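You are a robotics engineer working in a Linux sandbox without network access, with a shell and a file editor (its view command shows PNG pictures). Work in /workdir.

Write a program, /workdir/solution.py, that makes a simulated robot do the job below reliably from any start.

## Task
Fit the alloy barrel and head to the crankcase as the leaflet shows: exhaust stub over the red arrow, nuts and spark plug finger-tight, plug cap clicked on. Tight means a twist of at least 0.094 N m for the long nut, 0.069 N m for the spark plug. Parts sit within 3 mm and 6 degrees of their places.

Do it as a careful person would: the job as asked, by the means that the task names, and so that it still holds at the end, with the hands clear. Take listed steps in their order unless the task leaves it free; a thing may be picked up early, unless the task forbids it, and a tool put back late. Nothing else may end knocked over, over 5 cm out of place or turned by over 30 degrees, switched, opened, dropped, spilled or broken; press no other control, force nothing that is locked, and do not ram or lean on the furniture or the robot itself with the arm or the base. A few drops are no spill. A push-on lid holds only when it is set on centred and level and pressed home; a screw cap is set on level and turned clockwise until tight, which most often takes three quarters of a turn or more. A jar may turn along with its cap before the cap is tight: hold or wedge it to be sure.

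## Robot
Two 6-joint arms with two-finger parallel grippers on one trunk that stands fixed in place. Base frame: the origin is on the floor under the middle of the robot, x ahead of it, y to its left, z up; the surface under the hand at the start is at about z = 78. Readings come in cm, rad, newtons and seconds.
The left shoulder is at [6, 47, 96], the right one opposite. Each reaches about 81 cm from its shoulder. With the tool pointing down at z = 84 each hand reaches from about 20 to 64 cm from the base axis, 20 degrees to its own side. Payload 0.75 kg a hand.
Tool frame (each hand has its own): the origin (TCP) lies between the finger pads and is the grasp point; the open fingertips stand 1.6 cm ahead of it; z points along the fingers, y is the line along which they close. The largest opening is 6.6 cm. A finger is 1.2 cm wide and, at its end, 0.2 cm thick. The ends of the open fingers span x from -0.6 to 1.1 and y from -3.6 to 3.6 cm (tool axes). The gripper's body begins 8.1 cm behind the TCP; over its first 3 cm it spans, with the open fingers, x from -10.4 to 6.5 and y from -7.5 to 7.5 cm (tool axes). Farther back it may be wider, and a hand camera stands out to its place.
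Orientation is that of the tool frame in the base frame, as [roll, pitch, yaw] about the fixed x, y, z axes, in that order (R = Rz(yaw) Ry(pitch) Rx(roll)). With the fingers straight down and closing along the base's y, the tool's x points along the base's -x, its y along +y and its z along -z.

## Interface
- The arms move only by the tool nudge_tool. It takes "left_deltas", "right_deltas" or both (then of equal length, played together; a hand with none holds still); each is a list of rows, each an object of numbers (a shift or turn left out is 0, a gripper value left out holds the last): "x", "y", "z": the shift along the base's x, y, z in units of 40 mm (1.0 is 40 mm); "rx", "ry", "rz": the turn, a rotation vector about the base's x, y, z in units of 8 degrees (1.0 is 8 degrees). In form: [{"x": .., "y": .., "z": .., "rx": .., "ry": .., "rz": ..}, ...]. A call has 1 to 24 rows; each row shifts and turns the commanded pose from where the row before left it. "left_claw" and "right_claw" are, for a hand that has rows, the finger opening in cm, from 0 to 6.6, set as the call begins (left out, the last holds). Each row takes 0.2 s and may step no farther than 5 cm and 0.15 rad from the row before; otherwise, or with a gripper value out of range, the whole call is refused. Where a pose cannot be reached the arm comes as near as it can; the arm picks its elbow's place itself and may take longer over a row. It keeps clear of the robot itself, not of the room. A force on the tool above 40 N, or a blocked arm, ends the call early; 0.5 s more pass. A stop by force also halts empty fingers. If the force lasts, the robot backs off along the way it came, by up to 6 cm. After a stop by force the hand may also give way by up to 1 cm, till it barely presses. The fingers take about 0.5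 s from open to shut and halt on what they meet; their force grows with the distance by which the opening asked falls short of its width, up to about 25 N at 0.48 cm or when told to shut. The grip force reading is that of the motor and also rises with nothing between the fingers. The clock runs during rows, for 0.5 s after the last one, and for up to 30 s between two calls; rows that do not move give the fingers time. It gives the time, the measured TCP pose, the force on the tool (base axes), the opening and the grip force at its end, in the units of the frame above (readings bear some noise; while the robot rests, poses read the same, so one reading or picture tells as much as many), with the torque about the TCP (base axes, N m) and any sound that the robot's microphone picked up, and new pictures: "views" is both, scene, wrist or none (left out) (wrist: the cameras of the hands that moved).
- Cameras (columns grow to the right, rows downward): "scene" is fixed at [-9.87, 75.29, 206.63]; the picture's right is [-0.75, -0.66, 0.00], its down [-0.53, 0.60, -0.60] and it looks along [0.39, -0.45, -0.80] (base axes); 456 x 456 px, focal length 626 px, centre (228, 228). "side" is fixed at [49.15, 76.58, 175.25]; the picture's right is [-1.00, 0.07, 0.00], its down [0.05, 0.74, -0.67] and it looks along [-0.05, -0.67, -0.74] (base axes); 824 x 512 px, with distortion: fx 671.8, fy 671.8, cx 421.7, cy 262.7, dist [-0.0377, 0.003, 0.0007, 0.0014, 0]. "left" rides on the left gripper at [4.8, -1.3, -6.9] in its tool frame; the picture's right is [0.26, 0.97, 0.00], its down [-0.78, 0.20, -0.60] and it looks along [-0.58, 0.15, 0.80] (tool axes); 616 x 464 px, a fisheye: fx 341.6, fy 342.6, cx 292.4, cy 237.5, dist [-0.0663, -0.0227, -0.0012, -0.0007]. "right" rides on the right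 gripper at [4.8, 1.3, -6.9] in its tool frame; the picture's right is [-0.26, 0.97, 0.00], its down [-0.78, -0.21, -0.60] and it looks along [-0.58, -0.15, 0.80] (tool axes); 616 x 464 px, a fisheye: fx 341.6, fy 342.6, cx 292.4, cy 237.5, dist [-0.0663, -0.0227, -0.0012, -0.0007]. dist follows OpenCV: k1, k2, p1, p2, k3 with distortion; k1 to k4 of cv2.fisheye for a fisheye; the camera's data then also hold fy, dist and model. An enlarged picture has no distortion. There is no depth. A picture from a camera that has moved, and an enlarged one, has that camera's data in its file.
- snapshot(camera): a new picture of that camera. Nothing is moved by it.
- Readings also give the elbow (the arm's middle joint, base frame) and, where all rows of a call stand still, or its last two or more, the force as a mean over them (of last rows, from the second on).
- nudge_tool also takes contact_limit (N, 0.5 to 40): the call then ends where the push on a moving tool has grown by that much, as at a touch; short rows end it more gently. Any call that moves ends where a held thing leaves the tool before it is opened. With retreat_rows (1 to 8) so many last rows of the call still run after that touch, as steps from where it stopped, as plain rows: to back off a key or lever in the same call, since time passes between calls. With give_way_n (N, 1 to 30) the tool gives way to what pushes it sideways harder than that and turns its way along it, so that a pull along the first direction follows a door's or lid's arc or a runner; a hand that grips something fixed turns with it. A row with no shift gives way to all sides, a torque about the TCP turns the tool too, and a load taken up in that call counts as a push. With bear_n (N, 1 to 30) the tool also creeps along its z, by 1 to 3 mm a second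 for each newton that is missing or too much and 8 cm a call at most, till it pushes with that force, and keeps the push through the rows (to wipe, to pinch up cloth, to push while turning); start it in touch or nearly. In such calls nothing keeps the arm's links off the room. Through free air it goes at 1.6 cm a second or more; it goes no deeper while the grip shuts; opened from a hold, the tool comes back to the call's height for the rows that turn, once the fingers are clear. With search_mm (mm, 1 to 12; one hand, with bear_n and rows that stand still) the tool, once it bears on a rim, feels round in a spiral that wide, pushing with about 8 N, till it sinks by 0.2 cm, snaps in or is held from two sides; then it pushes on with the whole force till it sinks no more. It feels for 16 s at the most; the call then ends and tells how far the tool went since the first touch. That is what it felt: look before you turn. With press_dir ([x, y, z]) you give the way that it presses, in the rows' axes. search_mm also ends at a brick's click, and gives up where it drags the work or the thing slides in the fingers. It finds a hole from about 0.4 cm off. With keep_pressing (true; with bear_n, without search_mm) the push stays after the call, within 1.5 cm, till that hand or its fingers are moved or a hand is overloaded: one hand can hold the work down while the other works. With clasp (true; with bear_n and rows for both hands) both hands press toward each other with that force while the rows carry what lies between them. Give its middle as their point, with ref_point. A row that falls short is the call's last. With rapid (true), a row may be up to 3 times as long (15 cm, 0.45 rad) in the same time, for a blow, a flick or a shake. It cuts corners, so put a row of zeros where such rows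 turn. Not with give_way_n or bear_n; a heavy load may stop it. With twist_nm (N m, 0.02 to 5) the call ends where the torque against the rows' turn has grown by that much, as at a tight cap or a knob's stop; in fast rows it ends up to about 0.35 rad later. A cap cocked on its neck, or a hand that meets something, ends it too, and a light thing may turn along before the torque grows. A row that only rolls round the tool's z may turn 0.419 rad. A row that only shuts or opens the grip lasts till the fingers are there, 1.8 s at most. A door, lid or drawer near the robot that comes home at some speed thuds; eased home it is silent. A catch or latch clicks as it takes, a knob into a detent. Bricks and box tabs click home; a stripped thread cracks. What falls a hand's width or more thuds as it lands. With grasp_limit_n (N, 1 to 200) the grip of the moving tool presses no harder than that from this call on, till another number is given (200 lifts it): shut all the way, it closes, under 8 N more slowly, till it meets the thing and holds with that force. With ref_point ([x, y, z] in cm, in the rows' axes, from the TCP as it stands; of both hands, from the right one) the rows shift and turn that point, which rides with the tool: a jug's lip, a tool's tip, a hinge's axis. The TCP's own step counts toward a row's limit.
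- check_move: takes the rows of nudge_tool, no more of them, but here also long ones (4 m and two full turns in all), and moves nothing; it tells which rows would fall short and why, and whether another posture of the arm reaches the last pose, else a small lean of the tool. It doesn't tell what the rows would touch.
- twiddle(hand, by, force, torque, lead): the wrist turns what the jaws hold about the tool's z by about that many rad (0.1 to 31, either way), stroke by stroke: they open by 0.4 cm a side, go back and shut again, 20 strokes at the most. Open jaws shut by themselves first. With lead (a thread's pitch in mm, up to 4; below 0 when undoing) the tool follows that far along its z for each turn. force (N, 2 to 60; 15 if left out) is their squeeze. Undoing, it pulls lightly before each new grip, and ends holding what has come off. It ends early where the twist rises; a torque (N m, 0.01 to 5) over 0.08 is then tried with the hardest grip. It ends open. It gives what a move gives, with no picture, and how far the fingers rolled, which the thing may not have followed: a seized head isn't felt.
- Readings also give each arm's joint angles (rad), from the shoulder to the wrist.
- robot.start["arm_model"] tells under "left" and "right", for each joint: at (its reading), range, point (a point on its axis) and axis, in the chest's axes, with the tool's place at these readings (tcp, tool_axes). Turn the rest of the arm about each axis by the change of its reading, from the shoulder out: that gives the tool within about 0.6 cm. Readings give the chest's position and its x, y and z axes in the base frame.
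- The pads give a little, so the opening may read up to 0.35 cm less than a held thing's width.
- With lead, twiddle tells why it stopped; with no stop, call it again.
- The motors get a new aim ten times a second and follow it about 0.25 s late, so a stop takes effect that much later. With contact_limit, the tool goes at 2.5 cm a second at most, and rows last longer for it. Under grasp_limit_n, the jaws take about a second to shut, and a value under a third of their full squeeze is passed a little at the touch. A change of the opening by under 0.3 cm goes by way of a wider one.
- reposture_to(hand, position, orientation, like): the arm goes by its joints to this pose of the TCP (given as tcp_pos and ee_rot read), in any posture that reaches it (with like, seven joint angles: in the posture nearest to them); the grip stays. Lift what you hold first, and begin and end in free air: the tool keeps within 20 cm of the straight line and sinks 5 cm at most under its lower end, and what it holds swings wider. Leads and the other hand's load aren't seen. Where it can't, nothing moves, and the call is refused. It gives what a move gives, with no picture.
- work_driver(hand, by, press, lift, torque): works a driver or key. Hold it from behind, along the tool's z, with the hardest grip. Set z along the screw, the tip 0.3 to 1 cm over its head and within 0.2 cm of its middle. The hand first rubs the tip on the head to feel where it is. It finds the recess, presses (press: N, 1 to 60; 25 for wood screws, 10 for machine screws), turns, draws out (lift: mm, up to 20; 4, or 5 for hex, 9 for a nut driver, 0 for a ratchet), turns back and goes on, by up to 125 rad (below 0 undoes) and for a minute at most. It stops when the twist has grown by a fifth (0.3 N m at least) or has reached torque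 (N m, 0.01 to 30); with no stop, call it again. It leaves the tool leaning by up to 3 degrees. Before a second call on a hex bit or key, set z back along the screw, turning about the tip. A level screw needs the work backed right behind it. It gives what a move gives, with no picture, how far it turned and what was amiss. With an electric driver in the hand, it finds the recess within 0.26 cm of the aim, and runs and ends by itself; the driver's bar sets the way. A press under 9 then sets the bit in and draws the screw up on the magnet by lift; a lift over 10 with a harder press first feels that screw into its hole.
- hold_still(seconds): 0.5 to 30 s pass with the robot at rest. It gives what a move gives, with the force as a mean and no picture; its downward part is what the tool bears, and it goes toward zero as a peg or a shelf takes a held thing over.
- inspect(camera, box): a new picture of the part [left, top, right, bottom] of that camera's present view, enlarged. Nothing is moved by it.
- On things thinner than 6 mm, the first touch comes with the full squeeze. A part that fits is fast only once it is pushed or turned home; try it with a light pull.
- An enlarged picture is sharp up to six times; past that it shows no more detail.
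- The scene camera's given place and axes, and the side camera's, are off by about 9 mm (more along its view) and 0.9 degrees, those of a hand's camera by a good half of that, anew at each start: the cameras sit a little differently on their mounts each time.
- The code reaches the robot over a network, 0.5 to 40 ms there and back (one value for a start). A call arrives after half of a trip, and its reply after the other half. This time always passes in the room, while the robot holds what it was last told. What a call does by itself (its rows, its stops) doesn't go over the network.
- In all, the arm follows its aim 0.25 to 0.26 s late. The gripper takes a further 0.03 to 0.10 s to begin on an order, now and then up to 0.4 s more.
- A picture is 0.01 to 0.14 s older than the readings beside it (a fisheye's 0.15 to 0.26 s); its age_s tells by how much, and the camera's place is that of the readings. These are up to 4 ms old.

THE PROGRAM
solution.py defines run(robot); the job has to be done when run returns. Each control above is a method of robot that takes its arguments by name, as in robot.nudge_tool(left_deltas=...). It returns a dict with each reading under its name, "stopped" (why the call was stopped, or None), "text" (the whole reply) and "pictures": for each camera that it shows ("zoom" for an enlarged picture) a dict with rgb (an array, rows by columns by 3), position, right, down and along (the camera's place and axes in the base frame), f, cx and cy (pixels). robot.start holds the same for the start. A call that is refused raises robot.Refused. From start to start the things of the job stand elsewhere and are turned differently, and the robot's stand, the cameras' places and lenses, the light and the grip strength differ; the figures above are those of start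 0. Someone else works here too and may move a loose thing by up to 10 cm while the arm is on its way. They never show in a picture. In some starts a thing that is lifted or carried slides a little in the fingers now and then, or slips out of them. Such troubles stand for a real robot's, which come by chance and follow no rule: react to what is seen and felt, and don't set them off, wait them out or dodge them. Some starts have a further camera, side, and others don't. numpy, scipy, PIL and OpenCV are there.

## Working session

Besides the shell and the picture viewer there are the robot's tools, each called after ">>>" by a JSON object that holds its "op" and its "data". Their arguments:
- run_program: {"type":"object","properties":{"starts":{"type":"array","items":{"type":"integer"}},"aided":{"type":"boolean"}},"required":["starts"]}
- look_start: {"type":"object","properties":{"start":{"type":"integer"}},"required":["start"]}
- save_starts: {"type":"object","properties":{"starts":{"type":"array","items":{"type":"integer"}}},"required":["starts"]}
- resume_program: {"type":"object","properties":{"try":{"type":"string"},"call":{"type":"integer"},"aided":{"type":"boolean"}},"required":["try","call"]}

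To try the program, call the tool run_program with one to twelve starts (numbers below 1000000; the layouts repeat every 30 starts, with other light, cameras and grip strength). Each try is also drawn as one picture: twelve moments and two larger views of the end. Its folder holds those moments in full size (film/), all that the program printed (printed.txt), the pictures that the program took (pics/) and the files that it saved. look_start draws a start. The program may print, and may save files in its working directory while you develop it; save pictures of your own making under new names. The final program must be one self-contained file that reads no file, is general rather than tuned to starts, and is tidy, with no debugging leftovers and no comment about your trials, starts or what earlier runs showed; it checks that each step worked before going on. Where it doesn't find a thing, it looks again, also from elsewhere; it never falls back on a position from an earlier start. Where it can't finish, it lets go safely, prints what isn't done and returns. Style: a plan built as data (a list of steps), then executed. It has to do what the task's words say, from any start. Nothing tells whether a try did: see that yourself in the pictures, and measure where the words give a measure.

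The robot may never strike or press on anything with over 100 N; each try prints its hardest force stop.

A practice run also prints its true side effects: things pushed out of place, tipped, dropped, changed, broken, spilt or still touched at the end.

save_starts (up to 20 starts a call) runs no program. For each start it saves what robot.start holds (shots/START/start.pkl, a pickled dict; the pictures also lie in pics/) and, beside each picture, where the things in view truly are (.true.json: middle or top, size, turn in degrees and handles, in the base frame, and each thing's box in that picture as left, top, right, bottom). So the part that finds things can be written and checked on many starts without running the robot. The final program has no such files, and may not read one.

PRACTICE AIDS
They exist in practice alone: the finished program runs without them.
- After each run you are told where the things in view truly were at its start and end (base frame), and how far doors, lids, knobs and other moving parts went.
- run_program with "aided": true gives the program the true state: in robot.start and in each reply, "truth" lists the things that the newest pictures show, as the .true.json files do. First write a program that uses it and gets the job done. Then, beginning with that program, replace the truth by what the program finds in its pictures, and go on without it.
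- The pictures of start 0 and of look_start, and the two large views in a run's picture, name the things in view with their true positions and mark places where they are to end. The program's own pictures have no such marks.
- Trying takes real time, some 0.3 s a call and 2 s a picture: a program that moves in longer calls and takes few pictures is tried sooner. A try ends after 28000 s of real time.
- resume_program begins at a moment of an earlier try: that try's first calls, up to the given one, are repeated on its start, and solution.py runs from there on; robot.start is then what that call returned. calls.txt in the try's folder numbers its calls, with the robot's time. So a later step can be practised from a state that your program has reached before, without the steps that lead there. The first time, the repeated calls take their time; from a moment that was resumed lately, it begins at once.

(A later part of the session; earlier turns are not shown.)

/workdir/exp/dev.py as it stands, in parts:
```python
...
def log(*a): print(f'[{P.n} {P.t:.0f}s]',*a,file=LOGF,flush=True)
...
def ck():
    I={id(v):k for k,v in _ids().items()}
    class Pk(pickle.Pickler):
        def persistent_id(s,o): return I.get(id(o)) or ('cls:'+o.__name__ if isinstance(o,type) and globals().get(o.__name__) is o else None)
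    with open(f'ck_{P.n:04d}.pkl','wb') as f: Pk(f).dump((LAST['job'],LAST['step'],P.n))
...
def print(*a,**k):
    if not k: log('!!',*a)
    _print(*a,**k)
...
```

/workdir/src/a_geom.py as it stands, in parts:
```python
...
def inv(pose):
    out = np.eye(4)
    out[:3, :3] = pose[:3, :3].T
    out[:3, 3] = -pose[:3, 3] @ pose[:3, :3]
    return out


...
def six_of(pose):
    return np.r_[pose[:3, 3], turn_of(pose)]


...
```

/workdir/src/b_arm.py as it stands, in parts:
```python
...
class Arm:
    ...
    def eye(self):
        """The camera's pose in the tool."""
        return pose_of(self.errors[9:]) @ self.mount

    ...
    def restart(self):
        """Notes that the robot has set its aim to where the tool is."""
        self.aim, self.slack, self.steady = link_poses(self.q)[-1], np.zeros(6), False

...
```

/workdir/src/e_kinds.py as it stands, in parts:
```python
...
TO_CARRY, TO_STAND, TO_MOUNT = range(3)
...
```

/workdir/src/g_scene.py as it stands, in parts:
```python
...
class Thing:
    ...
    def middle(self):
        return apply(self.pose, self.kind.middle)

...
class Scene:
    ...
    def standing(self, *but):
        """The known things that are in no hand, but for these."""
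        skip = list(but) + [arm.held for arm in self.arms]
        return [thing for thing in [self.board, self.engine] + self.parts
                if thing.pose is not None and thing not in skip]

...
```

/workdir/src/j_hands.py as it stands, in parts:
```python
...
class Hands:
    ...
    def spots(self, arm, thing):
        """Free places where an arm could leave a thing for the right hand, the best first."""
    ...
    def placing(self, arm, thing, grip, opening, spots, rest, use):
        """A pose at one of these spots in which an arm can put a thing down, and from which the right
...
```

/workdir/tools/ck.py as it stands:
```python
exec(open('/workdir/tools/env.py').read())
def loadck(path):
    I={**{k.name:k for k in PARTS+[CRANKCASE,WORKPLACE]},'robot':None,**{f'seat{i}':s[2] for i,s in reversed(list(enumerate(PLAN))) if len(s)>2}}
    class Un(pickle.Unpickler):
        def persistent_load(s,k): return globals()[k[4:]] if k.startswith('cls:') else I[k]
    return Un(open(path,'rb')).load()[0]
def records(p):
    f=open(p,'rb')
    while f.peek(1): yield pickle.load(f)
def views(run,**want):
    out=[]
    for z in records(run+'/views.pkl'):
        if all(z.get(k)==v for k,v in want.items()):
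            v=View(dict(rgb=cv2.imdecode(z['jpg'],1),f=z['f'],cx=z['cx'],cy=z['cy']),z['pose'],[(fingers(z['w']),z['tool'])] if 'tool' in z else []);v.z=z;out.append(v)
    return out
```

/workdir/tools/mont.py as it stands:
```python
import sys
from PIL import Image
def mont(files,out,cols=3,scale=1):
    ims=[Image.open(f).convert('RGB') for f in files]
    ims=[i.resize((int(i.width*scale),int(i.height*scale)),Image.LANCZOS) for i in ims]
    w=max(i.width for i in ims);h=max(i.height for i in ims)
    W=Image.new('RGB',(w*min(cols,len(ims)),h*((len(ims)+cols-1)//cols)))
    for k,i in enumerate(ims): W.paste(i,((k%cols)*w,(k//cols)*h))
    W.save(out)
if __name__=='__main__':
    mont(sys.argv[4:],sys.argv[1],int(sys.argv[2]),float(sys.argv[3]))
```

```bash
cd /workdir
for s in 300 301 305 307 315 318; do echo == $s; grep -A6 "PICK.*gasket" runs/034_start$s/log.txt | grep -v "^--\|RECOVER\|refit r crank\|RELEASE\|INSERT\|nudge_tool" | sed -E 's/(copper head|base) gasket/\1/; s/ +/ /g' | cut -c1-165; done | head -120
```

```text
== 300
[355 483s] PICK right base [46.27 6.02 80.06] y5.5 t0.0 lean 20 use 2 cost 0.1
[360 493s] refit r base m0.98 n162 d [ 0.05 -0.03 -0.02] [0.2 0.1 0.1] [46.32 5.99 80.04] y5.6 t0.1 | true [46.2, 6.4, 80.1] y-84.0 t0 z[80.0, 80.1] 
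[364 496s] settle True 3 [-0.02 0.06 -0.07] [-0.1 -0.1 0.1]
[370 502s] sink left -0.16 moved [ 0.15 0.22 -1.02] [ 1. -0.7 -0. ] F [1.3 1.5 1.9]
[373 504s] settle True 3 [ 0.02 0.05 -0.08] [-0. -0.1 0.1]
[374 505s] closed 2.25 of 2.3
[377 508s] grip r base m0.93 n146 d [-0.01 -0.02 -0.08] [-0.1 0.3 0.9] [46.4 5.84 83.27] y4.8 t0.8 | true [46.3, 6.3, 83.2] y-85.0 t0 z[83.1, 83.3] w2.25
== 301
[344 473s] PICK left base [41.37 16.37 80.07] y5.9 t0.0 lean 0 use 2 cost 0.0
[350 486s] refit l base m0.98 n158 d [-0.03 -0.12 -0.06] [-0.1 -0.1 -0.2] [41.34 16.25 80. ] y5.7 t0.1 | true [41.1, 16.4, 80.1] y-84.0 t0 z[80.0, 80.1] 
[352 488s] settle True 1 [ 0.01 0.08 -0.06] [ 0.2 0.1 -0.1]
[354 490s] sink left 0.02 moved [ 0.05 -0.13 -0.92] [-0.2 -0.2 -0.2] F [ 0.2 -1.2 2.7]
[355 491s] settle True 1 [-0.02 0.01 -0.08] [ 0. -0. -0.3]
[356 492s] closed 2.25 of 2.3
[359 495s] grip l base m0.97 n143 d [ 0.05 -0.01 -0.06] [-1.4 -0.2 -0.7] [41.23 16.32 83.57] y6.3 t1.0 | true [41.0, 16.5, 83.6] y-84.0 t1 z[83.5, 83.8] w2.25
[371 508s] PICK right base [45.99 -0.23 79.25] y-60.0 t0.0 lean 0 use 2 cost 1.0
[376 518s] refit r base m0.98 n155 d [-0.12 -0.05 -0.05] [-0. 0.5 0.1] [45.87 -0.28 79.2 ] y-59.9 t0.5 | true [45.8, -0.1, 79.3] y-150.0 t0 z[79.2, 79.3] 
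[379 520s] settle True 2 [ 0.03 -0.06 -0.11] [-0.1 0.1 -0. ]
[380 521s] sink left -0.08 moved [-0.09 -0.1 -0.55] [ 0.1 -0.1 -0. ] F [ 8.7 10.3 1.5]
[384 524s] settle True 4 [0.02 0.05 0.1 ] [ 0.5 -0.3 -0. ]
[387 528s] !! Setback in 'fit the base': the fingers missed the base gasket
[392 534s] PICK right base [45.87 -0.28 79.25] y-59.9 t0.0 lean 0 use 2 cost 1.0
[395 538s] refit r base m0.98 n168 d [-0.38 -0.22 -0.03] [-0.1 0.3 -0.2] [45.49 -0.51 79.22] y-60.0 t0.4 | true [45.4, -0.3, 79.3] y-150.0 t0 z[79.2, 79.3] 
[396 539s] settle True 0 [-0.06 0.07 0.01] [-0.3 0. 0.4]
[398 541s] sink left 0.02 moved [ 0.08 0.06 -0.57] [ 0.5 -0.3 -0.1] F [1.3 0.8 3.3]
[403 544s] settle True 5 [ 0.01 0.06 -0.02] [-0.2 -0.2 -0.3]
[404 546s] closed 2.21 of 2.3
[407 548s] grip r base m0.97 n144 d [ 0.09 0.24 -0.11] [-0.5 0.4 -0.6] [45.3 -0.79 82.12] y-59.2 t1.2 | true [45.2, -0.6, 82.2] y-149.0 t1 z[82.0, 82.3] w2.21
[484 625s] PICK left copper head [55.16 15.85 80.05] y-8.1 t0.0 lean 10 use 2 cost 0.1
[489 634s] refit l copper head m0.98 n156 d [-0.09 -0.16 -0.04] [-0.1 -0.3 -0.1] [55.08 15.69 80.01] y-8.2 t0.3 | true [54.9, 15.9, 80.0] y-98.0 t0 z[80.0, 80.1] 
[492 637s] settle True 2 [ 0.04 -0.01 -0.04] [0.3 0.1 0.5]
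[494 639s] sink left -0.06 moved [-0.1 0. -0.87] [-0.1 -0.1 -0.1] F [ 1. -1.1 3.3]
[494 639s] settle True 0 [-0.05 -0.02 -0.06] [0.2 0. 0.4]
[495 640s] closed 2.41 of 2.45
[498 643s] grip l copper head m0.94 n146 d [ 0.17 -0.06 -0.36] [ 0.8 -0.5 3. ] [54.76 15.66 83.34] y-11.1 t0.6 | true [54.6, 15.9, 83.4] y-101.0 t1 z[83.2, 83.5] w2.
[509 654s] PICK right copper head [46.13 -2.32 79.25] y-14.7 t0.0 lean 0 use 2 cost 1.0
[514 665s] refit r copper head m0.97 n143 d [-0.05 -0.07 -0.03] [-0.2 0.1 -0.3] [46.08 -2.39 79.22] y-15.0 t0.2 | true [46.0, -2.1, 79.2] y-105.0 t0 z[79.2, 79.3] 
[515 666s] settle True 0 [ 0.04 0.05 -0.15] [-0. 0.1 0.2]
[518 668s] sink left -0.1 moved [ 0.04 0.06 -0.53] [ 0.2 -0.2 -0. ] F [0.5 2.5 2.2]
[521 670s] settle True 3 [ 0.04 0. -0.11] [0. 0.1 0.1]
[522 672s] closed 2.41 of 2.45
[525 674s] grip r copper head m0.98 n136 d [-0.02 0.12 -0. ] [-0.3 0. -0.5] [45.88 -2.65 81.99] y-14.7 t1.1 | true [45.8, -2.4, 82.1] y-105.0 t1 z[81.9, 82.2] w2.41
== 305
[389 541s] PICK right base [36.71 6.26 80.04] y5.7 t0.1 lean 10 use 2 cost 0.1
[394 550s] refit r base m0.98 n158 d [ 0. -0.02 0.02] [ 0. -0.1 -0. ] [36.71 6.24 80.06] y5.7 t0.2 | true [36.2, 6.4, 80.1] y-84.0 t0 z[80.0, 80.1] 
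[396 552s] settle True 1 [ 0.03 0.1 -0.12] [ 0.2 0.5 -0.4]
[399 554s] sink left -0.04 moved [-0.03 0. -0.78] [0.1 0. 0. ] F [0.7 0.9 2. ]
[404 558s] settle True 5 [0.01 0.06 0.13] [ 0. -0.1 -0. ]
[405 560s] closed 2.22 of 2.3
[408 562s] grip r base m0.94 n142 d [ 0.08 0.13 -0.22] [-0.7 -0.6 -1.4] [36.61 6.18 83.59] y7.0 t0.4 | true [36.1, 6.4, 83.6] y-83.0 t0 z[83.5, 83.7] w2.22
[496 649s] PICK right copper head [50.47 5.61 80.06] y-8.3 t0.0 lean 30 use 1 cost 0.2
[500 656s] refit r copper head m0.98 n143 d [0.07 0.04 0.02] [-0.2 -0.2 0. ] [50.55 5.65 80.08] y-8.3 t0.3 | true [50.0, 5.9, 80.0] y-98.0 t0 z[80.0, 80.1] 
[501 658s] settle True 0 [-0.04 -0.02 -0.16] [-0.2 -0.1 0.1]
[503 659s] sink left -0.04 moved [ 0.05 0.05 -0.77] [ 0.1 -0. -0.1] F [-0.5 -0.5 1.8]
[506 664s] !! Setback in 'fit the head gasket': the fingers missed the copper head
[511 670s] PICK right copper head [50.55 5.65 80.05] y-8.3 t0.0 lean 30 use 1 cost 0.2
[514 674s] refit r copper head m0.46 n73 BAD d [-1.5 -0.42 0.03] [-0.5 -0.1 -7.1] [49.05 5.23 80.08] y-15.4 t0.5 | true [48.5, 5.5, 80.0] y-115.0 t0 z[80.0, 80.1] 
[514 674s] !! Setback in 'fit the head gasket': the copper head is not where it was
[523 687s] sweep l [43.29 9.9 79.2 ] ['copper head']
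[524 687s] examine l copper head m0.96 n186 True [49.04 5.13 80.04] y65.0 t0.3 | true [48.5, 5.5, 80.0] y-115.0 t0 z[80.0, 80.1]
[524 687s] PICK right copper head [49.04 5.13 80.05] y65.0 t0.0 lean 20 use 2 cost 0.1
[528 695s] refit r copper head m0.97 n146 d [0.03 0.11 0.03] [-0.3 -0.2 -0.1] [49.06 5.24 80.08] y65.0 t0.3 | true [48.5, 5.5, 80.0] y-115.0 t0 z[80.0, 80.1] 
[530 697s] settle True 1 [ 0.07 -0.06 -0.25] [-0.1 -0.1 -0.1]
[531 698s] sink left -0.22 moved [-0.27 -0.18 -0.89] [-0.2 0.4 0.4] F [ 7.5 9.2 -2.1]
[535 701s] settle True 4 [-0.04 0.03 0.1 ] [ 0.1 0. -0.1]
[538 705s] !! Setback in 'fit the head gasket': the fingers missed the copper head
[543 712s] PICK right copper head [49.06 5.24 80.05] y65.0 t0.0 lean 20 use 2 cost 0.1
[546 717s] refit r copper head m0.47 n74 BAD d [-1.56 -0.61 0.07] [ 0. 0.1 -27.3] [47.5 4.63 80.12] y37.6 t0.1 | true [46.6, 4.7, 79.8] y-142.0 t7 z[79.0, 80.7] 
[546 717s] !! Setback in 'fit the head gasket': the copper head is not where it was
[555 730s] sweep l [44.85 11.7 79.2 ] ['copper head']
[556 730s] examine l copper head m0.94 n182 True [47.03 4.42 80. ] y37.2 t6.8 | true [46.6, 4.7, 79.8] y-142.0 t7 z[79.0, 80.7]
[556 730s] PICK right copper head [47.03 4.42 80. ] y37.2 t6.8 lean 26 use 2 cost 0.1
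[560 737s] refit r copper head m0.98 n159 d [ 0.09 0.04 -0.14] [ 0.2 -0.5 0.2] [47.12 4.47 79.86] y37.4 t7.3 | true [46.6, 4.7, 79.8] y-142.0 t7 z[79.0, 80.7] 
[564 741s] settle True 3 [ 0.03 -0.08 -0.18] [-0.3 0.3 -0.4]
[567 743s] sink left 0.02 moved [-0.11 -0.04 -0.8 ] [-0.1 0.2 -0. ] F [-0.6 -2. 2.1]
[570 745s] settle True 3 [-0.06 -0.04 -0.22] [-0.2 0.1 -0.1]
[571 746s] closed 2.41 of 2.45
[574 749s] grip r copper head m0.96 n142 d [ 0.3 0.04 -0.15] [-2.2 -0.3 -3.8] [46.85 4.38 83.32] y42.2 t7.0 | true [46.4, 4.6, 83.3] y-138.0 t7 z[82.5, 84.1] w2.41
== 307
[450 616s] PICK right base [35.98 11.56 80.07] y6.3 t0.0 lean 20 use 2 cost 0.1
[455 626s] refit r base m0.98 n150 d [ 0.04 -0.02 0.07] [0.1 0.2 0. ] [36.02 11.54 80.14] y6.3 t0.3 | true [36.2, 11.4, 80.1] y-84.0 t0 z[80.0, 80.1] 
[568 751s] PICK left copper head [49.79 11.12 80.05] y82.3 t0.0 lean 0 use 2 cost 0.0
[574 764s] refit l copper head m0.98 n143 d [ 0.02 -0.03 -0.04] [0. 0. 0.1] [49.81 11.09 80.01] y82.3 t0.0 | true [50.0, 10.9, 80.0] y-98.0 t0 z[80.0, 80.1] 
== 315
[368 480s] PICK right base [45.71 6.81 80.03] y6.2 t0.1 lean 20 use 2 cost 0.1
[373 492s] refit r base m0.98 n152 d [-0.07 -0.15 -0.08] [-0.1 -0.2 -0.1] [45.63 6.66 79.96] y6.1 t0.3 | true [46.2, 6.4, 80.1] y-84.0 t0 z[80.0, 80.1] 
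[375 494s] settle True 1 [ 0.05 -0.01 -0.03] [ 0.2 -0.2 -0.2]
[381 500s] sink left -0.02 moved [ 0.01 0.02 -0.62] [ 0.3 -0.2 -0.1] F [-3.6 -6.6 -1.1]
[387 505s] settle False 6 [-0.03 -0.06 0.01] [-0.2 0. 0.2]
[388 506s] closed 2.27 of 2.3
[391 509s] grip r base m0.45 n70 BAD d [ 0.31 -0.16 -0.01] [-5.3 12.7 -1.4] [45.89 6.94 83.89] y6.4 t13.8 | true [46.2, 6.6, 85.1] y-83.0 t1 z[84.9, 85.2] w2.26
== 318
[357 512s] PICK right base [35.67 11.93 80.04] y6.6 t0.0 lean 20 use 2 cost 0.1
[362 522s] refit r base m0.98 n156 d [ 0.03 0.01 -0.03] [-0.1 0.1 0.1] [35.71 11.94 80.01] y6.6 t0.2 | true [36.2, 11.4, 80.1] y-84.0 t0 z[80.0, 80.1] 
[366 526s] settle True 3 [0.11 0. 0.02] [-0. -0.2 0.2]
[371 531s] sink left -0.06 moved [ 0.07 0.33 -1.01] [ 1.1 -0.4 -0.4] F [1.2 1.6 2.3]
[373 532s] settle True 2 [-0.04 0.07 0.08] [-0.1 0.1 0.2]
[376 536s] !! Setback in 'fit the base': the fingers missed the base gasket
[381 543s] PICK right base [35.71 11.94 80.05] y6.6 t0.0 lean 20 use 2 cost 0.1
[384 548s] refit r base m0.49 n81 BAD d [-0.65 -1.34 0.1 ] [ 1.1 -1.5 -24.9] [35.05 10.6 80.15] y-18.3 t1.8 | true [35.4, 9.8, 79.9] y-108.0 t8 z[79.0, 80.9] 
[384 548s] !! Setback in 'fit the base': the base gasket is not where it was
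[393 560s] sweep l [36.24 17.42 79.2 ] ['base']
[394 560s] examine l base m0.99 n205 True [34.89 10.35 79.95] y71.9 t7.6 | true [35.4, 9.8, 79.9] y-108.0 t8 z[79.0, 80.9]
[394 560s] PICK right base [34.89 10.35 79.95] y71.9 t7.6 lean 25 use 2 cost 0.1
[398 568s] refit r base m0.98 n173 d [-0.01 -0.01 -0.06] [0.2 0.1 0.3] [34.88 10.34 79.89] y72.3 t7.6 | true [35.4, 9.8, 79.9] y-108.0 t8 z[79.0, 80.9] 
[399 569s] settle True 0 [-0.01 0.04 -0. ] [-0. 0.1 0.2]
[403 573s] sink left 0.02 moved [ 0.14 0.1 -1.62] [ 0.4 -0.3 -0.5] F [1.2 1.5 2.8]
[406 575s] settle True 3 [ 0.03 0.07 -0.01] [ 0.1 0.3 -0.1]
[407 577s] closed 2.23 of 2.3
[410 579s] grip r base m0.97 n141 d [-0.06 -0.69 -0.08] [ 0.3 -0.9 -3.2] [34.42 10.25 82.39] y75.2 t8.0 | true [34.9, 9.8, 82.5] y-106.0 t7 z[81.6, 83.4] w2.21
[647 824s] PICK left copper head [49.49 11.63 80.05] y82.3 t0.1 lean 0 use 2 cost 0.0
[652 832s] refit l copper head m0.97 n140 d [-0. -0.07 -0.1 ] [-0.5 0. -0. ] [49.49 11.56 79.95] y82.3 t0.6 | true [50.0, 10.9, 80.0] y-98.0 t0 z[80.0, 80.1] 
[653 834s] settle True 0 [-0.09 0.07 -0.08] [0.4 0.3 0.2]
[656 836s] sink left -0.25 moved [ 0.07 -0.11 -1.18] [-0.3 -0.3 -0. ] F [-3.7 1.6 1.8]
[661 840s] settle True 5 [ 0.06 -0. 0.2 ] [-0.4 -0. 0.3]
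[662 842s] closed 2.41 of 2.45
[665 844s] grip l copper head m0.94 n129 d [-0.1 0.04 -0.07] [-0.2 0.1 -0.6] [49.55 11.61 83.83] y83.0 t0.6 | true [50.0, 10.9, 83.9] y-97.0 t0 z[83.8, 84.0] w2.41
[677 856s] PICK right copper head [41.81 -2.48 79.25] y119.9 t0.0 lean 0 use 2 cost 1.0
[682 866s] refit r copper head m0.96 n142 d [ 0.02 0.08 -0.04] [-0.2 0.1 0.3] [41.82 -2.4 79.21] y120.3 t0.2 | true [42.1, -2.9, 79.2] y-60.0 t0 z[79.2, 79.3] 
```

```bash
cd /workdir && cat > tools/seg.sh <<'E'
# seg.sh run from to
awk -F'[][ ]' -v a=$2 -v b=$3 '$2>=a && $2<=b' /workdir/runs/$1/log.txt | grep -v "stops so far: [0-9]*, the hardest at [0-9]* N$" | sed -E 's/(copper head|base) gasket/\1/; s/ +/ /g; s/\[ /[/g; s/ \]/]/g; s/ z\[[0-9., ]*\]//' | cut -c1-${W:-170}
E
bash tools/seg.sh 034_start318 412 530; echo; bash tools/seg.sh 034_start318 612 647;  echo; bash tools/seg.sh 034_start301 969 985
```

```text
[413 584s] grip r base m0.96 n140 d [0.03 0.01 -0.01] [-0.3 -0. 0.2] [45.87 -21.62 103.28] y47.9 t0.7 | true [46.0, -22.3, 103.3] y-133.0 t1 w2.21
[414 584s] refit r crankcase m0.88 n433 d [-0. 0.02 0.05] [-0.1 0.1 -0.] [45.42 -22.14 89.21] y-41.8 t0.2 | true [45.5, -22.7, 89.2] y-42.0 t0 
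[424 593s] settle True 9 [0.01 -0.02 -0.16] [-0.2 -0. 0.3]
[427 596s] sink left -0.0 moved [0.04 -0.05 -1.23] [-0.1 -0.1 -0.2] F [0.9 0.3 3.9]
[431 600s] sink left 0.03 moved [-0.08 -0.03 -2.47] [-0.1 -0.1 -0.1] F [1.2 1.1 3.2]
[431 600s] RELEASE base [45.4 -22.22 95.95] y48.2 t0.6 w 2.21 F [1.2 1.1 3.2]
[435 604s] refit r base m0.95 n125 d [-0.05 -0.05 -0.03] [-0.1 -0.3 -0.4] [45.37 -22.19 90.07] y-42.3 t0.3 | true [45.5, -22.8, 90.1] y-133.0 t0 
[435 604s] STEP 4 fit the barrel cpu 49
[435 604s] PICK right alloy barrel [51.43 -68.52 82.35] y60.6 t0.4 lean 0 use 2 cost 0.0
[439 611s] refit r alloy barrel m0.80 n214 d [0.03 -0.04 -0.06] [-0.2 0.2 -0.] [51.46 -68.56 82.29] y60.6 t0.6 | true [51.7, -69.5, 82.0] y60.0 t0 
[441 614s] settle True 1 [-0.02 -0.05 -0.] [-0. -0.2 -0.2]
[445 618s] sink left 0.03 moved [0.03 0.02 -2.34] [0.1 -0.2 0.4] F [1. -0.6 2.]
[445 618s] settle True 0 [0.01 -0.04 0.03] [0. -0.4 0.2]
[446 619s] closed 3.64 of 3.65
[449 622s] grip r alloy barrel m0.84 n205 d [-0.11 -0.07 -0.39] [0.1 0.3 -0.1] [51.01 -68.33 84.55] y60.6 t2.6 | true [51.2, -69.3, 84.2] y60.0 t2 w3.64
[449 622s] INSERT alloy barrel
[453 630s] grip r alloy barrel m0.78 n191 d [0.02 0. 0.01] [-0.1 -0.1 -0.] [45.97 -22.59 105.76] y-41.1 t5.8 | true [45.6, -23.8, 105.8] y-42.0 t6 w3.64
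[454 630s] refit r crankcase m0.97 n171 d [-0.02 -0.05 0.04] [0.1 -0.1 0.1] [45.39 -22.19 89.25] y-41.7 t0.0 | true [45.5, -22.7, 89.2] y-42.0 t0 
[455 630s] refit r crankcase m0.95 n111 d [-0.01 -0.01 -0.] [0. -0. -0.] [45.39 -22.2 89.25] y-41.8 t0.0 | true [45.5, -22.7, 89.2] y-42.0 t0 
[457 633s] settle True 1 [0.01 0.02 -0.11] [0.1 -0. 0.1]
[460 636s] sink left -0.06 moved [-0.08 -0.03 -1.36] [0.1 -0.2 0.] F [10.2 7. -1.1]
[470 648s] sink left 1.04 moved [-0.04 -0.04 -7.1] [1.6 -2.1 0.3] F [11.6 8.1 1.]
[470 648s] RELEASE alloy barrel [45.43 -22.13 94.08] y-41.3 t3.0 w 3.64 F [11.6 8.1 1.]
[474 652s] refit r alloy barrel m0.84 n207 d [-0.01 -0.12 1.02] [-0.9 -1.1 -0.1] [45.38 -22.32 94.01] y-41.9 t1.4 | true [45.0, -23.3, 94.0] y-42.0 t1 
[474 652s] !! Setback in 'fit the barrel': the alloy barrel is not on its seat
[474 652s] RECOVER
[479 660s] refit r crankcase m0.78 n674 d [-0.03 0. 0.06] [0. 0. -0.] [45.36 -22.2 89.31] y-41.8 t0.0 | true [45.5, -22.8, 89.2] y-42.0 t0 
[479 660s] PICK right alloy barrel [45.35 -22.31 93.92] y-41.9 t1.4 lean 1 use 2 cost 0.0
[482 665s] refit r alloy barrel m0.79 n292 d [0.01 0.13 0.14] [1.7 0.4 0.1] [45.36 -22.19 94.06] y-41.8 t1.1 | true [45.0, -23.3, 94.0] y-42.0 t1 
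[486 669s] settle True 3 [0.06 -0.01 0.07] [-0. -0.2 -0.3]
[491 674s] sink left 0.02 moved [-0.04 0. -2.63] [0.6 -0.6 -0.1] F [0.8 0.2 2.7]
[494 677s] settle True 3 [0.07 0.02 -0.01] [-0.1 -0. 0.]
[495 678s] closed 3.66 of 3.65
[501 684s] grip r alloy barrel m0.74 n274 d [-0.03 0.03 -0.05] [0.4 1.1 -1.2] [45.41 -22.02 103.53] y-40.7 t0.6 | true [45.2, -23.2, 103.5] y-41.0 t0 w3.66
[501 684s] INSERT alloy barrel
[504 686s] grip r alloy barrel m0.74 n274 d [0.03 -0.01 -0.07] [0. -0. 0.] [45.35 -22.07 104.6] y-41.4 t0.2 | true [45.1, -23.2, 104.6] y-42.0 t0 w3.66
[505 686s] refit r crankcase m0.97 n171 d [-0.03 0.03 0.1] [-0. 0. 0.] [45.33 -22.17 89.26] y-41.8 t0.0 | true [45.5, -22.8, 89.2] y-42.0 t0 
[506 686s] refit r crankcase m0.98 n169 d [0.02 -0. -0.] [-0. 0.1 0.] [45.35 -22.17 89.26] y-41.8 t0.1 | true [45.5, -22.8, 89.2] y-42.0 t0 
[523 700s] settle False 16 [-0.01 -0.03 0.21] [0. -0.5 -0.1]
[527 704s] sink left -0.21 moved [-0.11 -0.03 -1.81] [-0.3 0.5 0.1] F [9.3 7.4 -2.3]

[612 793s] grip r alloy barrel m0.74 n270 d [-0.03 0.07 -0.05] [0.1 0.2 -0.] [45.4 -22.05 103.24] y-41.4 t0.6 | true [45.1, -23.2, 103.2] y-42.0 t1 w3.65
[612 793s] INSERT alloy barrel
[615 795s] grip r alloy barrel m0.77 n282 d [0.01 0. -0.01] [-0. 0.1 0.] [45.42 -22.27 104.61] y-41.8 t0.0 | true [45.1, -23.4, 104.6] y-42.0 t1 w3.65
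[616 795s] refit r crankcase m0.97 n174 d [-0.04 0. 0.12] [-0. -0. -0.1] [45.33 -22.19 89.28] y-41.7 t0.1 | true [45.5, -22.8, 89.2] y-42.0 t0 
[617 795s] refit r crankcase m0.98 n171 d [0.02 0. -0.] [-0. 0.1 0.] [45.35 -22.19 89.28] y-41.7 t0.1 | true [45.5, -22.8, 89.2] y-42.0 t0 
[630 806s] settle True 12 [0.01 -0. 0.] [0.1 -0.3 0.1]
[633 808s] sink left -0.17 moved [0.05 0.13 -1.56] [-0. 0.1 -0.1] F [10.2 6.9 -0.9]
[643 820s] sink left 0.04 moved [-0.15 -0.19 -7.99] [0.7 -1. -0.1] F [4.6 3.2 -1.1]
[643 820s] RELEASE alloy barrel [45.29 -22.21 93.08] y-41.8 t1.3 w 3.65 F [4.6 3.2 -1.1]
[647 824s] refit r alloy barrel m0.77 n290 d [-0. 0.02 -0.07] [-0. 0.3 -0.3] [45.35 -22.16 92.96] y-42.0 t0.4 | true [45.0, -23.3, 92.9] y-42.0 t0 
[647 824s] STEP 5 fit the head gasket cpu 65
[647 824s] PICK left copper head [49.49 11.63 80.05] y82.3 t0.1 lean 0 use 2 cost 0.0

[969 1268s] closed 1.41 of 1.3
[972 1271s] grip r long nut m0.91 n140 d [-0.01 -0.01 0.06] [-0.1 -0.7 0.3] [43.07 -5.35 83.55] y90.6 t0.3 | true [42.9, -5.1, 83.7] y-29.0 t1 w1.4
[972 1271s] INSERT long nut
[975 1276s] grip r long nut m0.91 n138 d [0.1 0.07 -0.04] [-0.3 0.5 -0.3] [47.5 -25.96 104.27] y78.7 t1.1 | true [47.4, -25.6, 104.4] y-41.0 t1 w1.4
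[976 1276s] refit r crankcase m0.55 n516 BAD d [-0.06 0.01 -0.02] [-0.1 -0. 0.] [44.72 -23.08 89.16] y-11.1 t0.2 | true [44.8, -22.8, 89.2] y-11.0 t0 
[976 1276s] !! Setback in 'run a long nut down': the engine is not where it was
[976 1276s] RECOVER
[981 1282s] refit r crankcase m0.81 n627 d [-0.14 0.09 -0.01] [-0.5 0.1 -0.3] [44.65 -23. 89.18] y-11.3 t0.5 | true [44.8, -22.8, 89.2] y-11.0 t0 
[981 1282s] INSERT long nut
[984 1289s] grip r long nut m0.97 n147 d [-0.03 -0. 0.] [0.2 -0.1 -0.1] [46.73 -26.66 103.09] y77.8 t0.3 | true [46.7, -26.3, 103.3] y-42.0 t1 w1.4
[985 1289s] refit r crankcase m0.60 n536 BAD d [0.13 -0.06 -0.01] [0.1 0.1 0.1] [44.77 -23.07 89.15] y-11.2 t0.2 | true [44.8, -22.8, 89.2] y-11.0 t0 
[985 1289s] !! Setback in 'run a long nut down': the engine is not where it was
[985 1289s] RECOVER
```

```bash
cd /workdir && python3 tools/mont.py /tmp/m.jpg 2 1 runs/034_start301/o_0976.jpg runs/034_start301/o_0859.jpg; for s in 301 305 318; do grep "refit r crankcase" runs/034_start$s/log.txt | awk '{printf "%s %s; ", $6,$7} END {print ""}'; done; bash tools/seg.sh 034_start301 854 923 | grep -v roll
```

```text
m0.90 n637; m0.91 n657; m0.89 n593; m0.91 n632; m0.95 n642; m0.95 n630; m0.97 n652; m0.93 n380; m0.91 n394; m0.92 n433; m0.96 n488; m0.91 n435; m0.94 n520; m0.92 n647; m0.96 n676; m0.88 n627; m0.95 n669; m0.95 n596; m0.96 n657; m0.90 n252; m0.96 n133; m0.92 n72; m0.80 n251; m0.87 n128; m0.87 n136; m0.96 n65; m0.81 n374; m0.71 n48; m0.86 n954; m0.75 n471; m0.90 n177; m0.86 n698; m0.78 n585; m0.94 n219; m0.63 n615; m0.94 n153; m0.55 n516; m0.81 n627; m0.60 n536; m0.83 n724; m0.58 n486; m0.81 n677; m0.62 n531; m0.79 n640; m0.61 n524; 
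m0.96 n687; m0.95 n651; m0.93 n630; m0.97 n625; m0.94 n662; m0.90 n645; m0.96 n653; m0.94 n589; m0.89 n455; m0.92 n417; m0.93 n484; m0.94 n414; m0.93 n669; m0.94 n664; m0.91 n659; m0.94 n709; m0.96 n660; m0.84 n330; m0.82 n125; m0.87 n85; m0.94 n102; m0.94 n101; m0.94 n580; m0.89 n665; m0.90 n652; m0.92 n798; m0.77 n143; m0.62 n37; m0.79 n176; m0.96 n69; m0.81 n338; m0.80 n51; m0.82 n704; m0.95 n196; m0.68 n627; m0.91 n150; m0.75 n843; m0.77 n859; m0.76 n912; m0.87 n1157; 
m0.94 n667; m0.92 n664; m0.90 n648; m0.90 n631; m0.95 n593; m0.95 n653; m0.94 n625; m0.94 n618; m0.92 n476; m0.93 n414; m0.93 n470; m0.91 n483; m0.94 n642; m0.95 n693; m0.91 n649; m0.89 n565; m0.93 n641; m0.92 n612; m0.95 n612; m0.88 n433; m0.97 n171; m0.95 n111; m0.78 n674; m0.97 n171; m0.98 n169; m0.87 n739; m0.97 n137; m0.97 n137; m0.78 n608; m0.97 n174; m0.98 n171; m0.82 n306; m0.80 n149; m0.94 n167; m0.96 n59; m0.81 n324; m0.71 n46; m0.86 n751; m0.89 n1028; m0.82 n799; m0.83 n770; 
[854 1108s] grip r long nut m0.95 n140 d [-0.02 -0.02 0.08] [0.2 -1. -0.2] [43.03 -4.86 83.7] y-45.1 t0.2 | true [42.9, -4.6, 83.8] y-105.0 t1 w1.37
[854 1108s] INSERT long nut
[857 1112s] grip r long nut m0.78 n118 d [-0. -0.03 -0.] [0. 0.2 0.2] [42.79 -19.18 104.34] y-68.5 t0.4 | true [42.6, -18.9, 104.5] y-128.0 t0 w1.37
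[858 1112s] refit r crankcase m0.63 n615 d [0.11 -0.38 0.04] [-0.1 0.1 -2.5] [44.78 -23.08 89.2] y-10.9 t0.3 | true [44.8, -22.8, 89.2] y-11.0 t0 
[859 1112s] refit r crankcase m0.94 n153 d [0. -0.01 -0.01] [0.1 0. -0.1] [44.79 -23.09 89.19] y-11.1 t0.3 | true [44.8, -22.8, 89.2] y-11.0 t0 
[863 1118s] settle True 3 [-0.01 -0.02 0.01] [-0.1 -0.3 -0.]
[865 1120s] sink left -0.07 moved [0.04 0.05 -1.08] [0.2 -0.1 0.1] F [8.2 6.2 0.]
[865 1120s] sink left -0.07 moved [0. 0. 0.] [0. 0. 0.] F [8.2 6.2 0.]
[872 1126s] settle False 4 [-0.04 -0.09 -0.05] [0.4 -0.2 -0.1]
[879 1139s] settle True 3 [-0.08 -0.05 -0.26] [-0.4 0.3 0.2]
[887 1152s] settle False 4 [-0.03 -0.08 0.06] [0. -0.3 -0.1]
[894 1165s] settle True 3 [-0.04 -0.01 -0.15] [-0.1 0.2 0.1]
[902 1178s] settle False 4 [-0.1 -0.07 -0.03] [0.2 -0.2 0.1]
[910 1191s] settle False 4 [0.01 0.06 -0.21] [-0.1 0.4 -0.3]
[917 1203s] settle True 3 [-0.04 -0.07 0.24] [0. -0.4 -0.]
[923 1212s] refit r long nut m0.94 n144 d [-0.01 0.06 -0.16] [0.4 -0. 9.6] [42.62 -19.77 99.59] y-1.5 t0.6 | true [42.5, -19.5, 99.7] y-61.0 t0 
[923 1212s] STEP 10 run a long nut down cpu 41
[923 1212s] PICK left long nut [40.62 24.91 80.7] y-9.3 t0.0 lean 15 use 1 cost 0.3
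```

View /tmp/m.jpg

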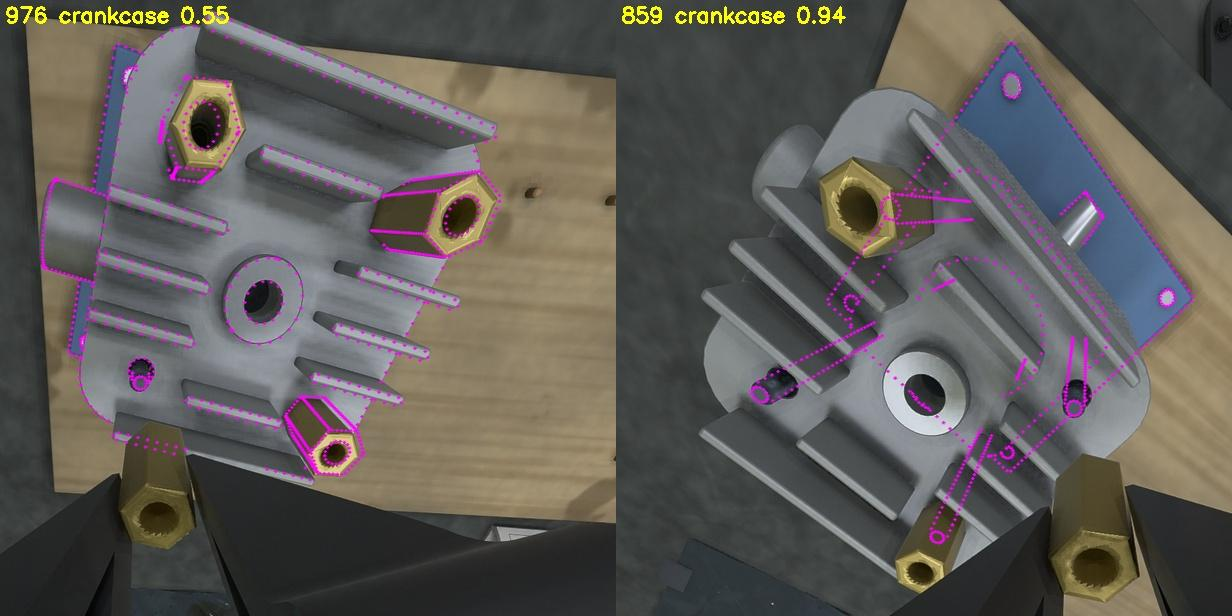

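```bash
cd /workdir && export OMP_NUM_THREADS=1 OPENBLAS_NUM_THREADS=1; bash tools/seg.sh 034_start307 568 600; ls runs/034_start307/ck_* | tail -6; cat > exp/q7.py <<'E'
exec(open('/workdir/tools/ck.py').read())
j=loadck(sorted(glob.glob('runs/034_start307/ck_*'))[-1]);a=j.left;h=j.hands;t=a.held
print(six_of(inv(a.pinch.grip)@a.grip),[(p.kind.name[-4:],p.middle().round(1)) for p in j.scene.standing()])
S=h.spots(a,t);print(len(S),S[:20])
for g in (a.pinch.grip,a.grip):
    print([h.placing(a,t,g,a.pinch.opening,[s],np.eye(4),TO_STAND) is not None for s in S[:20]])
E
python3 exp/q7.py; bash tools/seg.sh 034_start307 310 345;  bash tools/seg.sh 034_start307 495 530
```

```text
[568 751s] refit r alloy barrel m0.96 n164 d [-0.02 -0.05 -0.15] [-0.1 -0.3 -0.1] [45.31 -22.23 92.9] y-41.6 t0.4 | true [44.9, -22.9, 92.9] y-42.0 t0 
[568 751s] STEP 5 fit the head gasket cpu 60
[568 751s] PICK left copper head [49.79 11.12 80.05] y82.3 t0.0 lean 0 use 2 cost 0.0
[574 764s] refit l copper head m0.98 n143 d [0.02 -0.03 -0.04] [0. 0. 0.1] [49.81 11.09 80.01] y82.3 t0.0 | true [50.0, 10.9, 80.0] y-98.0 t0 
[575 765s] settle True 0 [0.07 -0.08 0.21] [0.1 -0. -0.1]
[577 767s] sink left 0.0 moved [-0. 0.02 -1.21] [-0. -0. 0.] F [0.6 -1.2 2.2]
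[580 769s] settle True 3 [0.04 0. -0.23] [-0. -0. -0.1]
[581 771s] closed 2.43 of 2.45
[584 773s] grip l copper head m0.96 n132 d [-0.03 0.09 -0.02] [-0.1 -0. -0.9] [49.91 11.08 83.8] y83.1 t0.2 | true [50.1, 10.9, 83.8] y-97.0 t0 w2.43
[584 773s] !! Setback in 'fit the head gasket': there is no place to put the copper head down
[584 773s] RECOVER
[590 781s] refit r crankcase m0.81 n690 d [-0.07 -0.06 -0.04] [-0.5 -0.2 -0.1] [45.22 -22.23 89.26] y-41.5 t0.6 | true [45.4, -22.4, 89.2] y-42.0 t0 
[590 781s] !! Setback in 'fit the head gasket': there is no place to put the copper head down
[590 781s] RECOVER
[595 788s] refit r crankcase m0.88 n832 d [0.01 -0.04 0.12] [-0.3 0.5 0.] [45.23 -22.27 89.28] y-41.5 t0.6 | true [45.4, -22.4, 89.2] y-42.0 t0 
[595 788s] !! Setback in 'fit the head gasket': there is no place to put the copper head down
[595 788s] RECOVER
[600 792s] refit r crankcase m0.83 n780 d [-0.04 -0.04 0.13] [-0.2 0.4 -0.] [45.19 -22.31 89.29] y-41.5 t0.5 | true [45.4, -22.4, 89.2] y-42.0 t0 
[600 792s] !! Setback in 'fit the head gasket': there is no place to put the copper head down
[600 792s] RECOVER
runs/034_start307/ck_0541.pkl
runs/034_start307/ck_0568.pkl
runs/034_start307/ck_0584.pkl
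runs/034_start307/ck_0590.pkl
runs/034_start307/ck_0595.pkl
runs/034_start307/ck_0600.pkl
[ 0.05  0.01  0.22  0.   -0.    0.02] [('oard', array([43.8, -5.9, 91.9])), ('case', array([ 45.2, -22.3,  89.2])), ('sket', array([ 45.2, -22.3,  90.1])), ('rrel', array([ 45.2, -22.4,  92.8])), ('head', array([ 47.9, -51.8,  79.5])), (' nut', array([ 55. , -32.9,  80.7])), (' nut', array([ 28.7, -12.8,  79.5])), (' nut', array([ 55.7, -39.7,  79.5])), (' nut', array([27.5, -7. , 79.5])), ('plug', array([30.9, 24.6, 82.4])), (' cap', array([35.4, 20.8, 81.7]))]
123 [[41.77 -2.87 79.18]
 [40.77 -1.88 79.18]
 [39.76 -0.88 79.18]
 [41.77 -1.87 79.18]
 [40.76 -0.88 79.18]
 [42.77 -1.87 79.18]
 [41.76 -0.87 79.18]
 [42.77 -2.87 79.18]
 [40.76  0.12 79.18]
 [43.77 -1.86 79.18]
 [42.76 -0.87 79.18]
 [41.76  0.13 79.18]
 [43.77 -2.86 79.18]
 [43.76 -0.86 79.18]
 [44.77 -1.86 79.18]
 [42.76  0.13 79.18]
 [41.75  1.13 79.18]
 [44.77 -2.86 79.18]
 [41.78 -3.87 79.18]
 [45.77 -2.85 79.18]]
[True, True, True, True, True, True, True, True, True, True, True, True, True, True, True, True, True, False, True, False]
[False, False, False, False, False, False, False, False, False, False, False, False, False, False, False, False, False, False, False, False]
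[310 408s] refit r cylinder head m0.96 n402 d [-0.06 0.08 0.02] [-0.2 0.6 -0.4] [47.94 -51.77 79.48] y74.6 t0.6 | true [48.0, -51.8, 79.5] y-106.0 t0 
[310 408s] PICK right long nut [55.21 -18.01 80.7] y-6.0 t0.0 lean 0 use 2 cost 0.0
[314 414s] refit r long nut m0.82 n144 d [0.34 0.11 -0.11] [0.5 0.2 -1.8] [55.55 -17.9 80.59] y-7.8 t0.5 | true [55.7, -18.0, 80.7] y171.0 t0 
[315 416s] settle True 0 [0.02 0.05 0.21] [-0.4 -0.2 -0.5]
[319 420s] sink left -0.11 moved [0.04 0.04 -2.12] [0.1 -0.1 -0.1] F [2.5 1.5 2.5]
[320 420s] settle True 1 [-0.03 0.05 -0.19] [-0.4 -0.1 -0.6]
[321 422s] closed 1.42 of 1.3
[324 424s] grip r long nut m0.80 n124 d [-0.01 0.04 0.07] [0.4 -0.6 1.1] [55.47 -17.96 83.46] y-8.9 t1.8 | true [55.6, -18.0, 83.6] y171.0 t1 w1.42
[327 429s] grip r long nut m0.93 n142 d [-0.03 -0. -0.01] [0. -0.1 -0.1] [54.7 -32.61 85.36] y75.2 t3.0 | true [54.8, -32.7, 85.5] y-105.0 t3 w1.42
[328 431s] settle True 0 [0.1 -0.12 -0.24] [-0.3 0.4 0.2]
[330 432s] sink left 0.02 moved [0.02 0.05 -0.89] [-0.1 -0. 0.1] F [-1.1 -0.2 4.1]
[330 432s] RELEASE long nut [55.02 -32.89 80.55] y75.2 t0.6 w 1.42 F [-1.1 -0.2 4.1]
[334 436s] refit r long nut m0.96 n168 d [0.07 -0.1 -0.1] [0.1 0. -0.1] [54.98 -32.91 80.59] y74.9 t0.1 | true [55.1, -33.0, 80.7] y-105.0 t0 
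[334 436s] PICK right long nut [59.39 -6.68 79.5] y17.2 t0.0 lean 38 use 1 cost 2.5
[338 445s] refit r long nut m0.89 n123 d [0.24 0.04 -0.11] [0. -0. -1.3] [59.62 -6.63 79.39] y15.9 t0.0 | true [59.8, -6.7, 79.5] y75.0 t0 
[340 447s] settle True 1 [-0.05 -0.08 -0.1] [0.1 0.1 -0.]
[344 451s] sink left -0.03 moved [-0.01 -0.04 -1.5] [0.1 -0. -0.1] F [0. -0.4 2.2]
[345 452s] closed 1.23 of 1.3
[498 671s] refit r alloy barrel m0.97 n254 d [0.07 0.06 -0.03] [-0. 0.1 0.] [51. -68.67 81.97] y60.3 t0.1 | true [51.7, -69.2, 82.0] y60.0 t0 
[501 674s] settle True 2 [-0.05 -0.05 -0.25] [-0.1 0.3 -0.3]
[505 679s] sink left 0.03 moved [0.06 0.11 -2.07] [-0. -0.8 0.6] F [1.4 -0.4 2.2]
[505 679s] settle True 0 [0.03 0.06 0.03] [-0.1 -0.5 0.3]
[506 680s] closed 3.65 of 3.65
[509 683s] grip r alloy barrel m0.93 n212 d [-0.03 -0.03 -0.13] [0.2 0.1 -0.3] [50.63 -68.51 84.46] y60.3 t2.2 | true [51.3, -69.0, 84.4] y60.0 t2 w3.65
[509 683s] INSERT alloy barrel
[510 685s] nudge_tool {} stops so far: 1, the hardest at 40 N|stopped in row 9 (right hand): the held thing left the tool; the commanded pose is now the measured one
[510 685s] !! Setback in 'fit the barrel': the right arm was stopped: stopped in row 9 (right hand): the held thing left the tool; the commanded pose is now the measured 
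[510 685s] RECOVER
[516 693s] refit r crankcase m0.96 n525 d [-0.03 -0.01 0.05] [-0.1 -0.1 0.1] [45.27 -22.27 89.22] y-41.4 t0.2 | true [45.4, -22.4, 89.2] y-42.0 t0 
[519 697s] sweep r [50.62 -52.29 79.2] ['alloy barrel']
[522 700s] sweep r [32.5 -42.2 79.2] ['alloy barrel']
[525 703s] sweep r [53.53 -62.21 79.2] ['alloy barrel']
[526 703s] examine r alloy barrel m0.94 n402 True [49.9 -68.19 82.15] y55.6 t0.7 | true [50.6, -68.7, 82.0] y55.0 t0
[526 703s] PICK right alloy barrel [49.9 -68.19 82.] y55.6 t0.0 lean 0 use 2 cost 0.0
[530 709s] refit r alloy barrel m0.89 n232 d [0. 0.01 -0.02] [0. 0.7 0.] [49.91 -68.18 81.98] y55.7 t0.7 | true [50.6, -68.7, 82.0] y55.0 t0 
```

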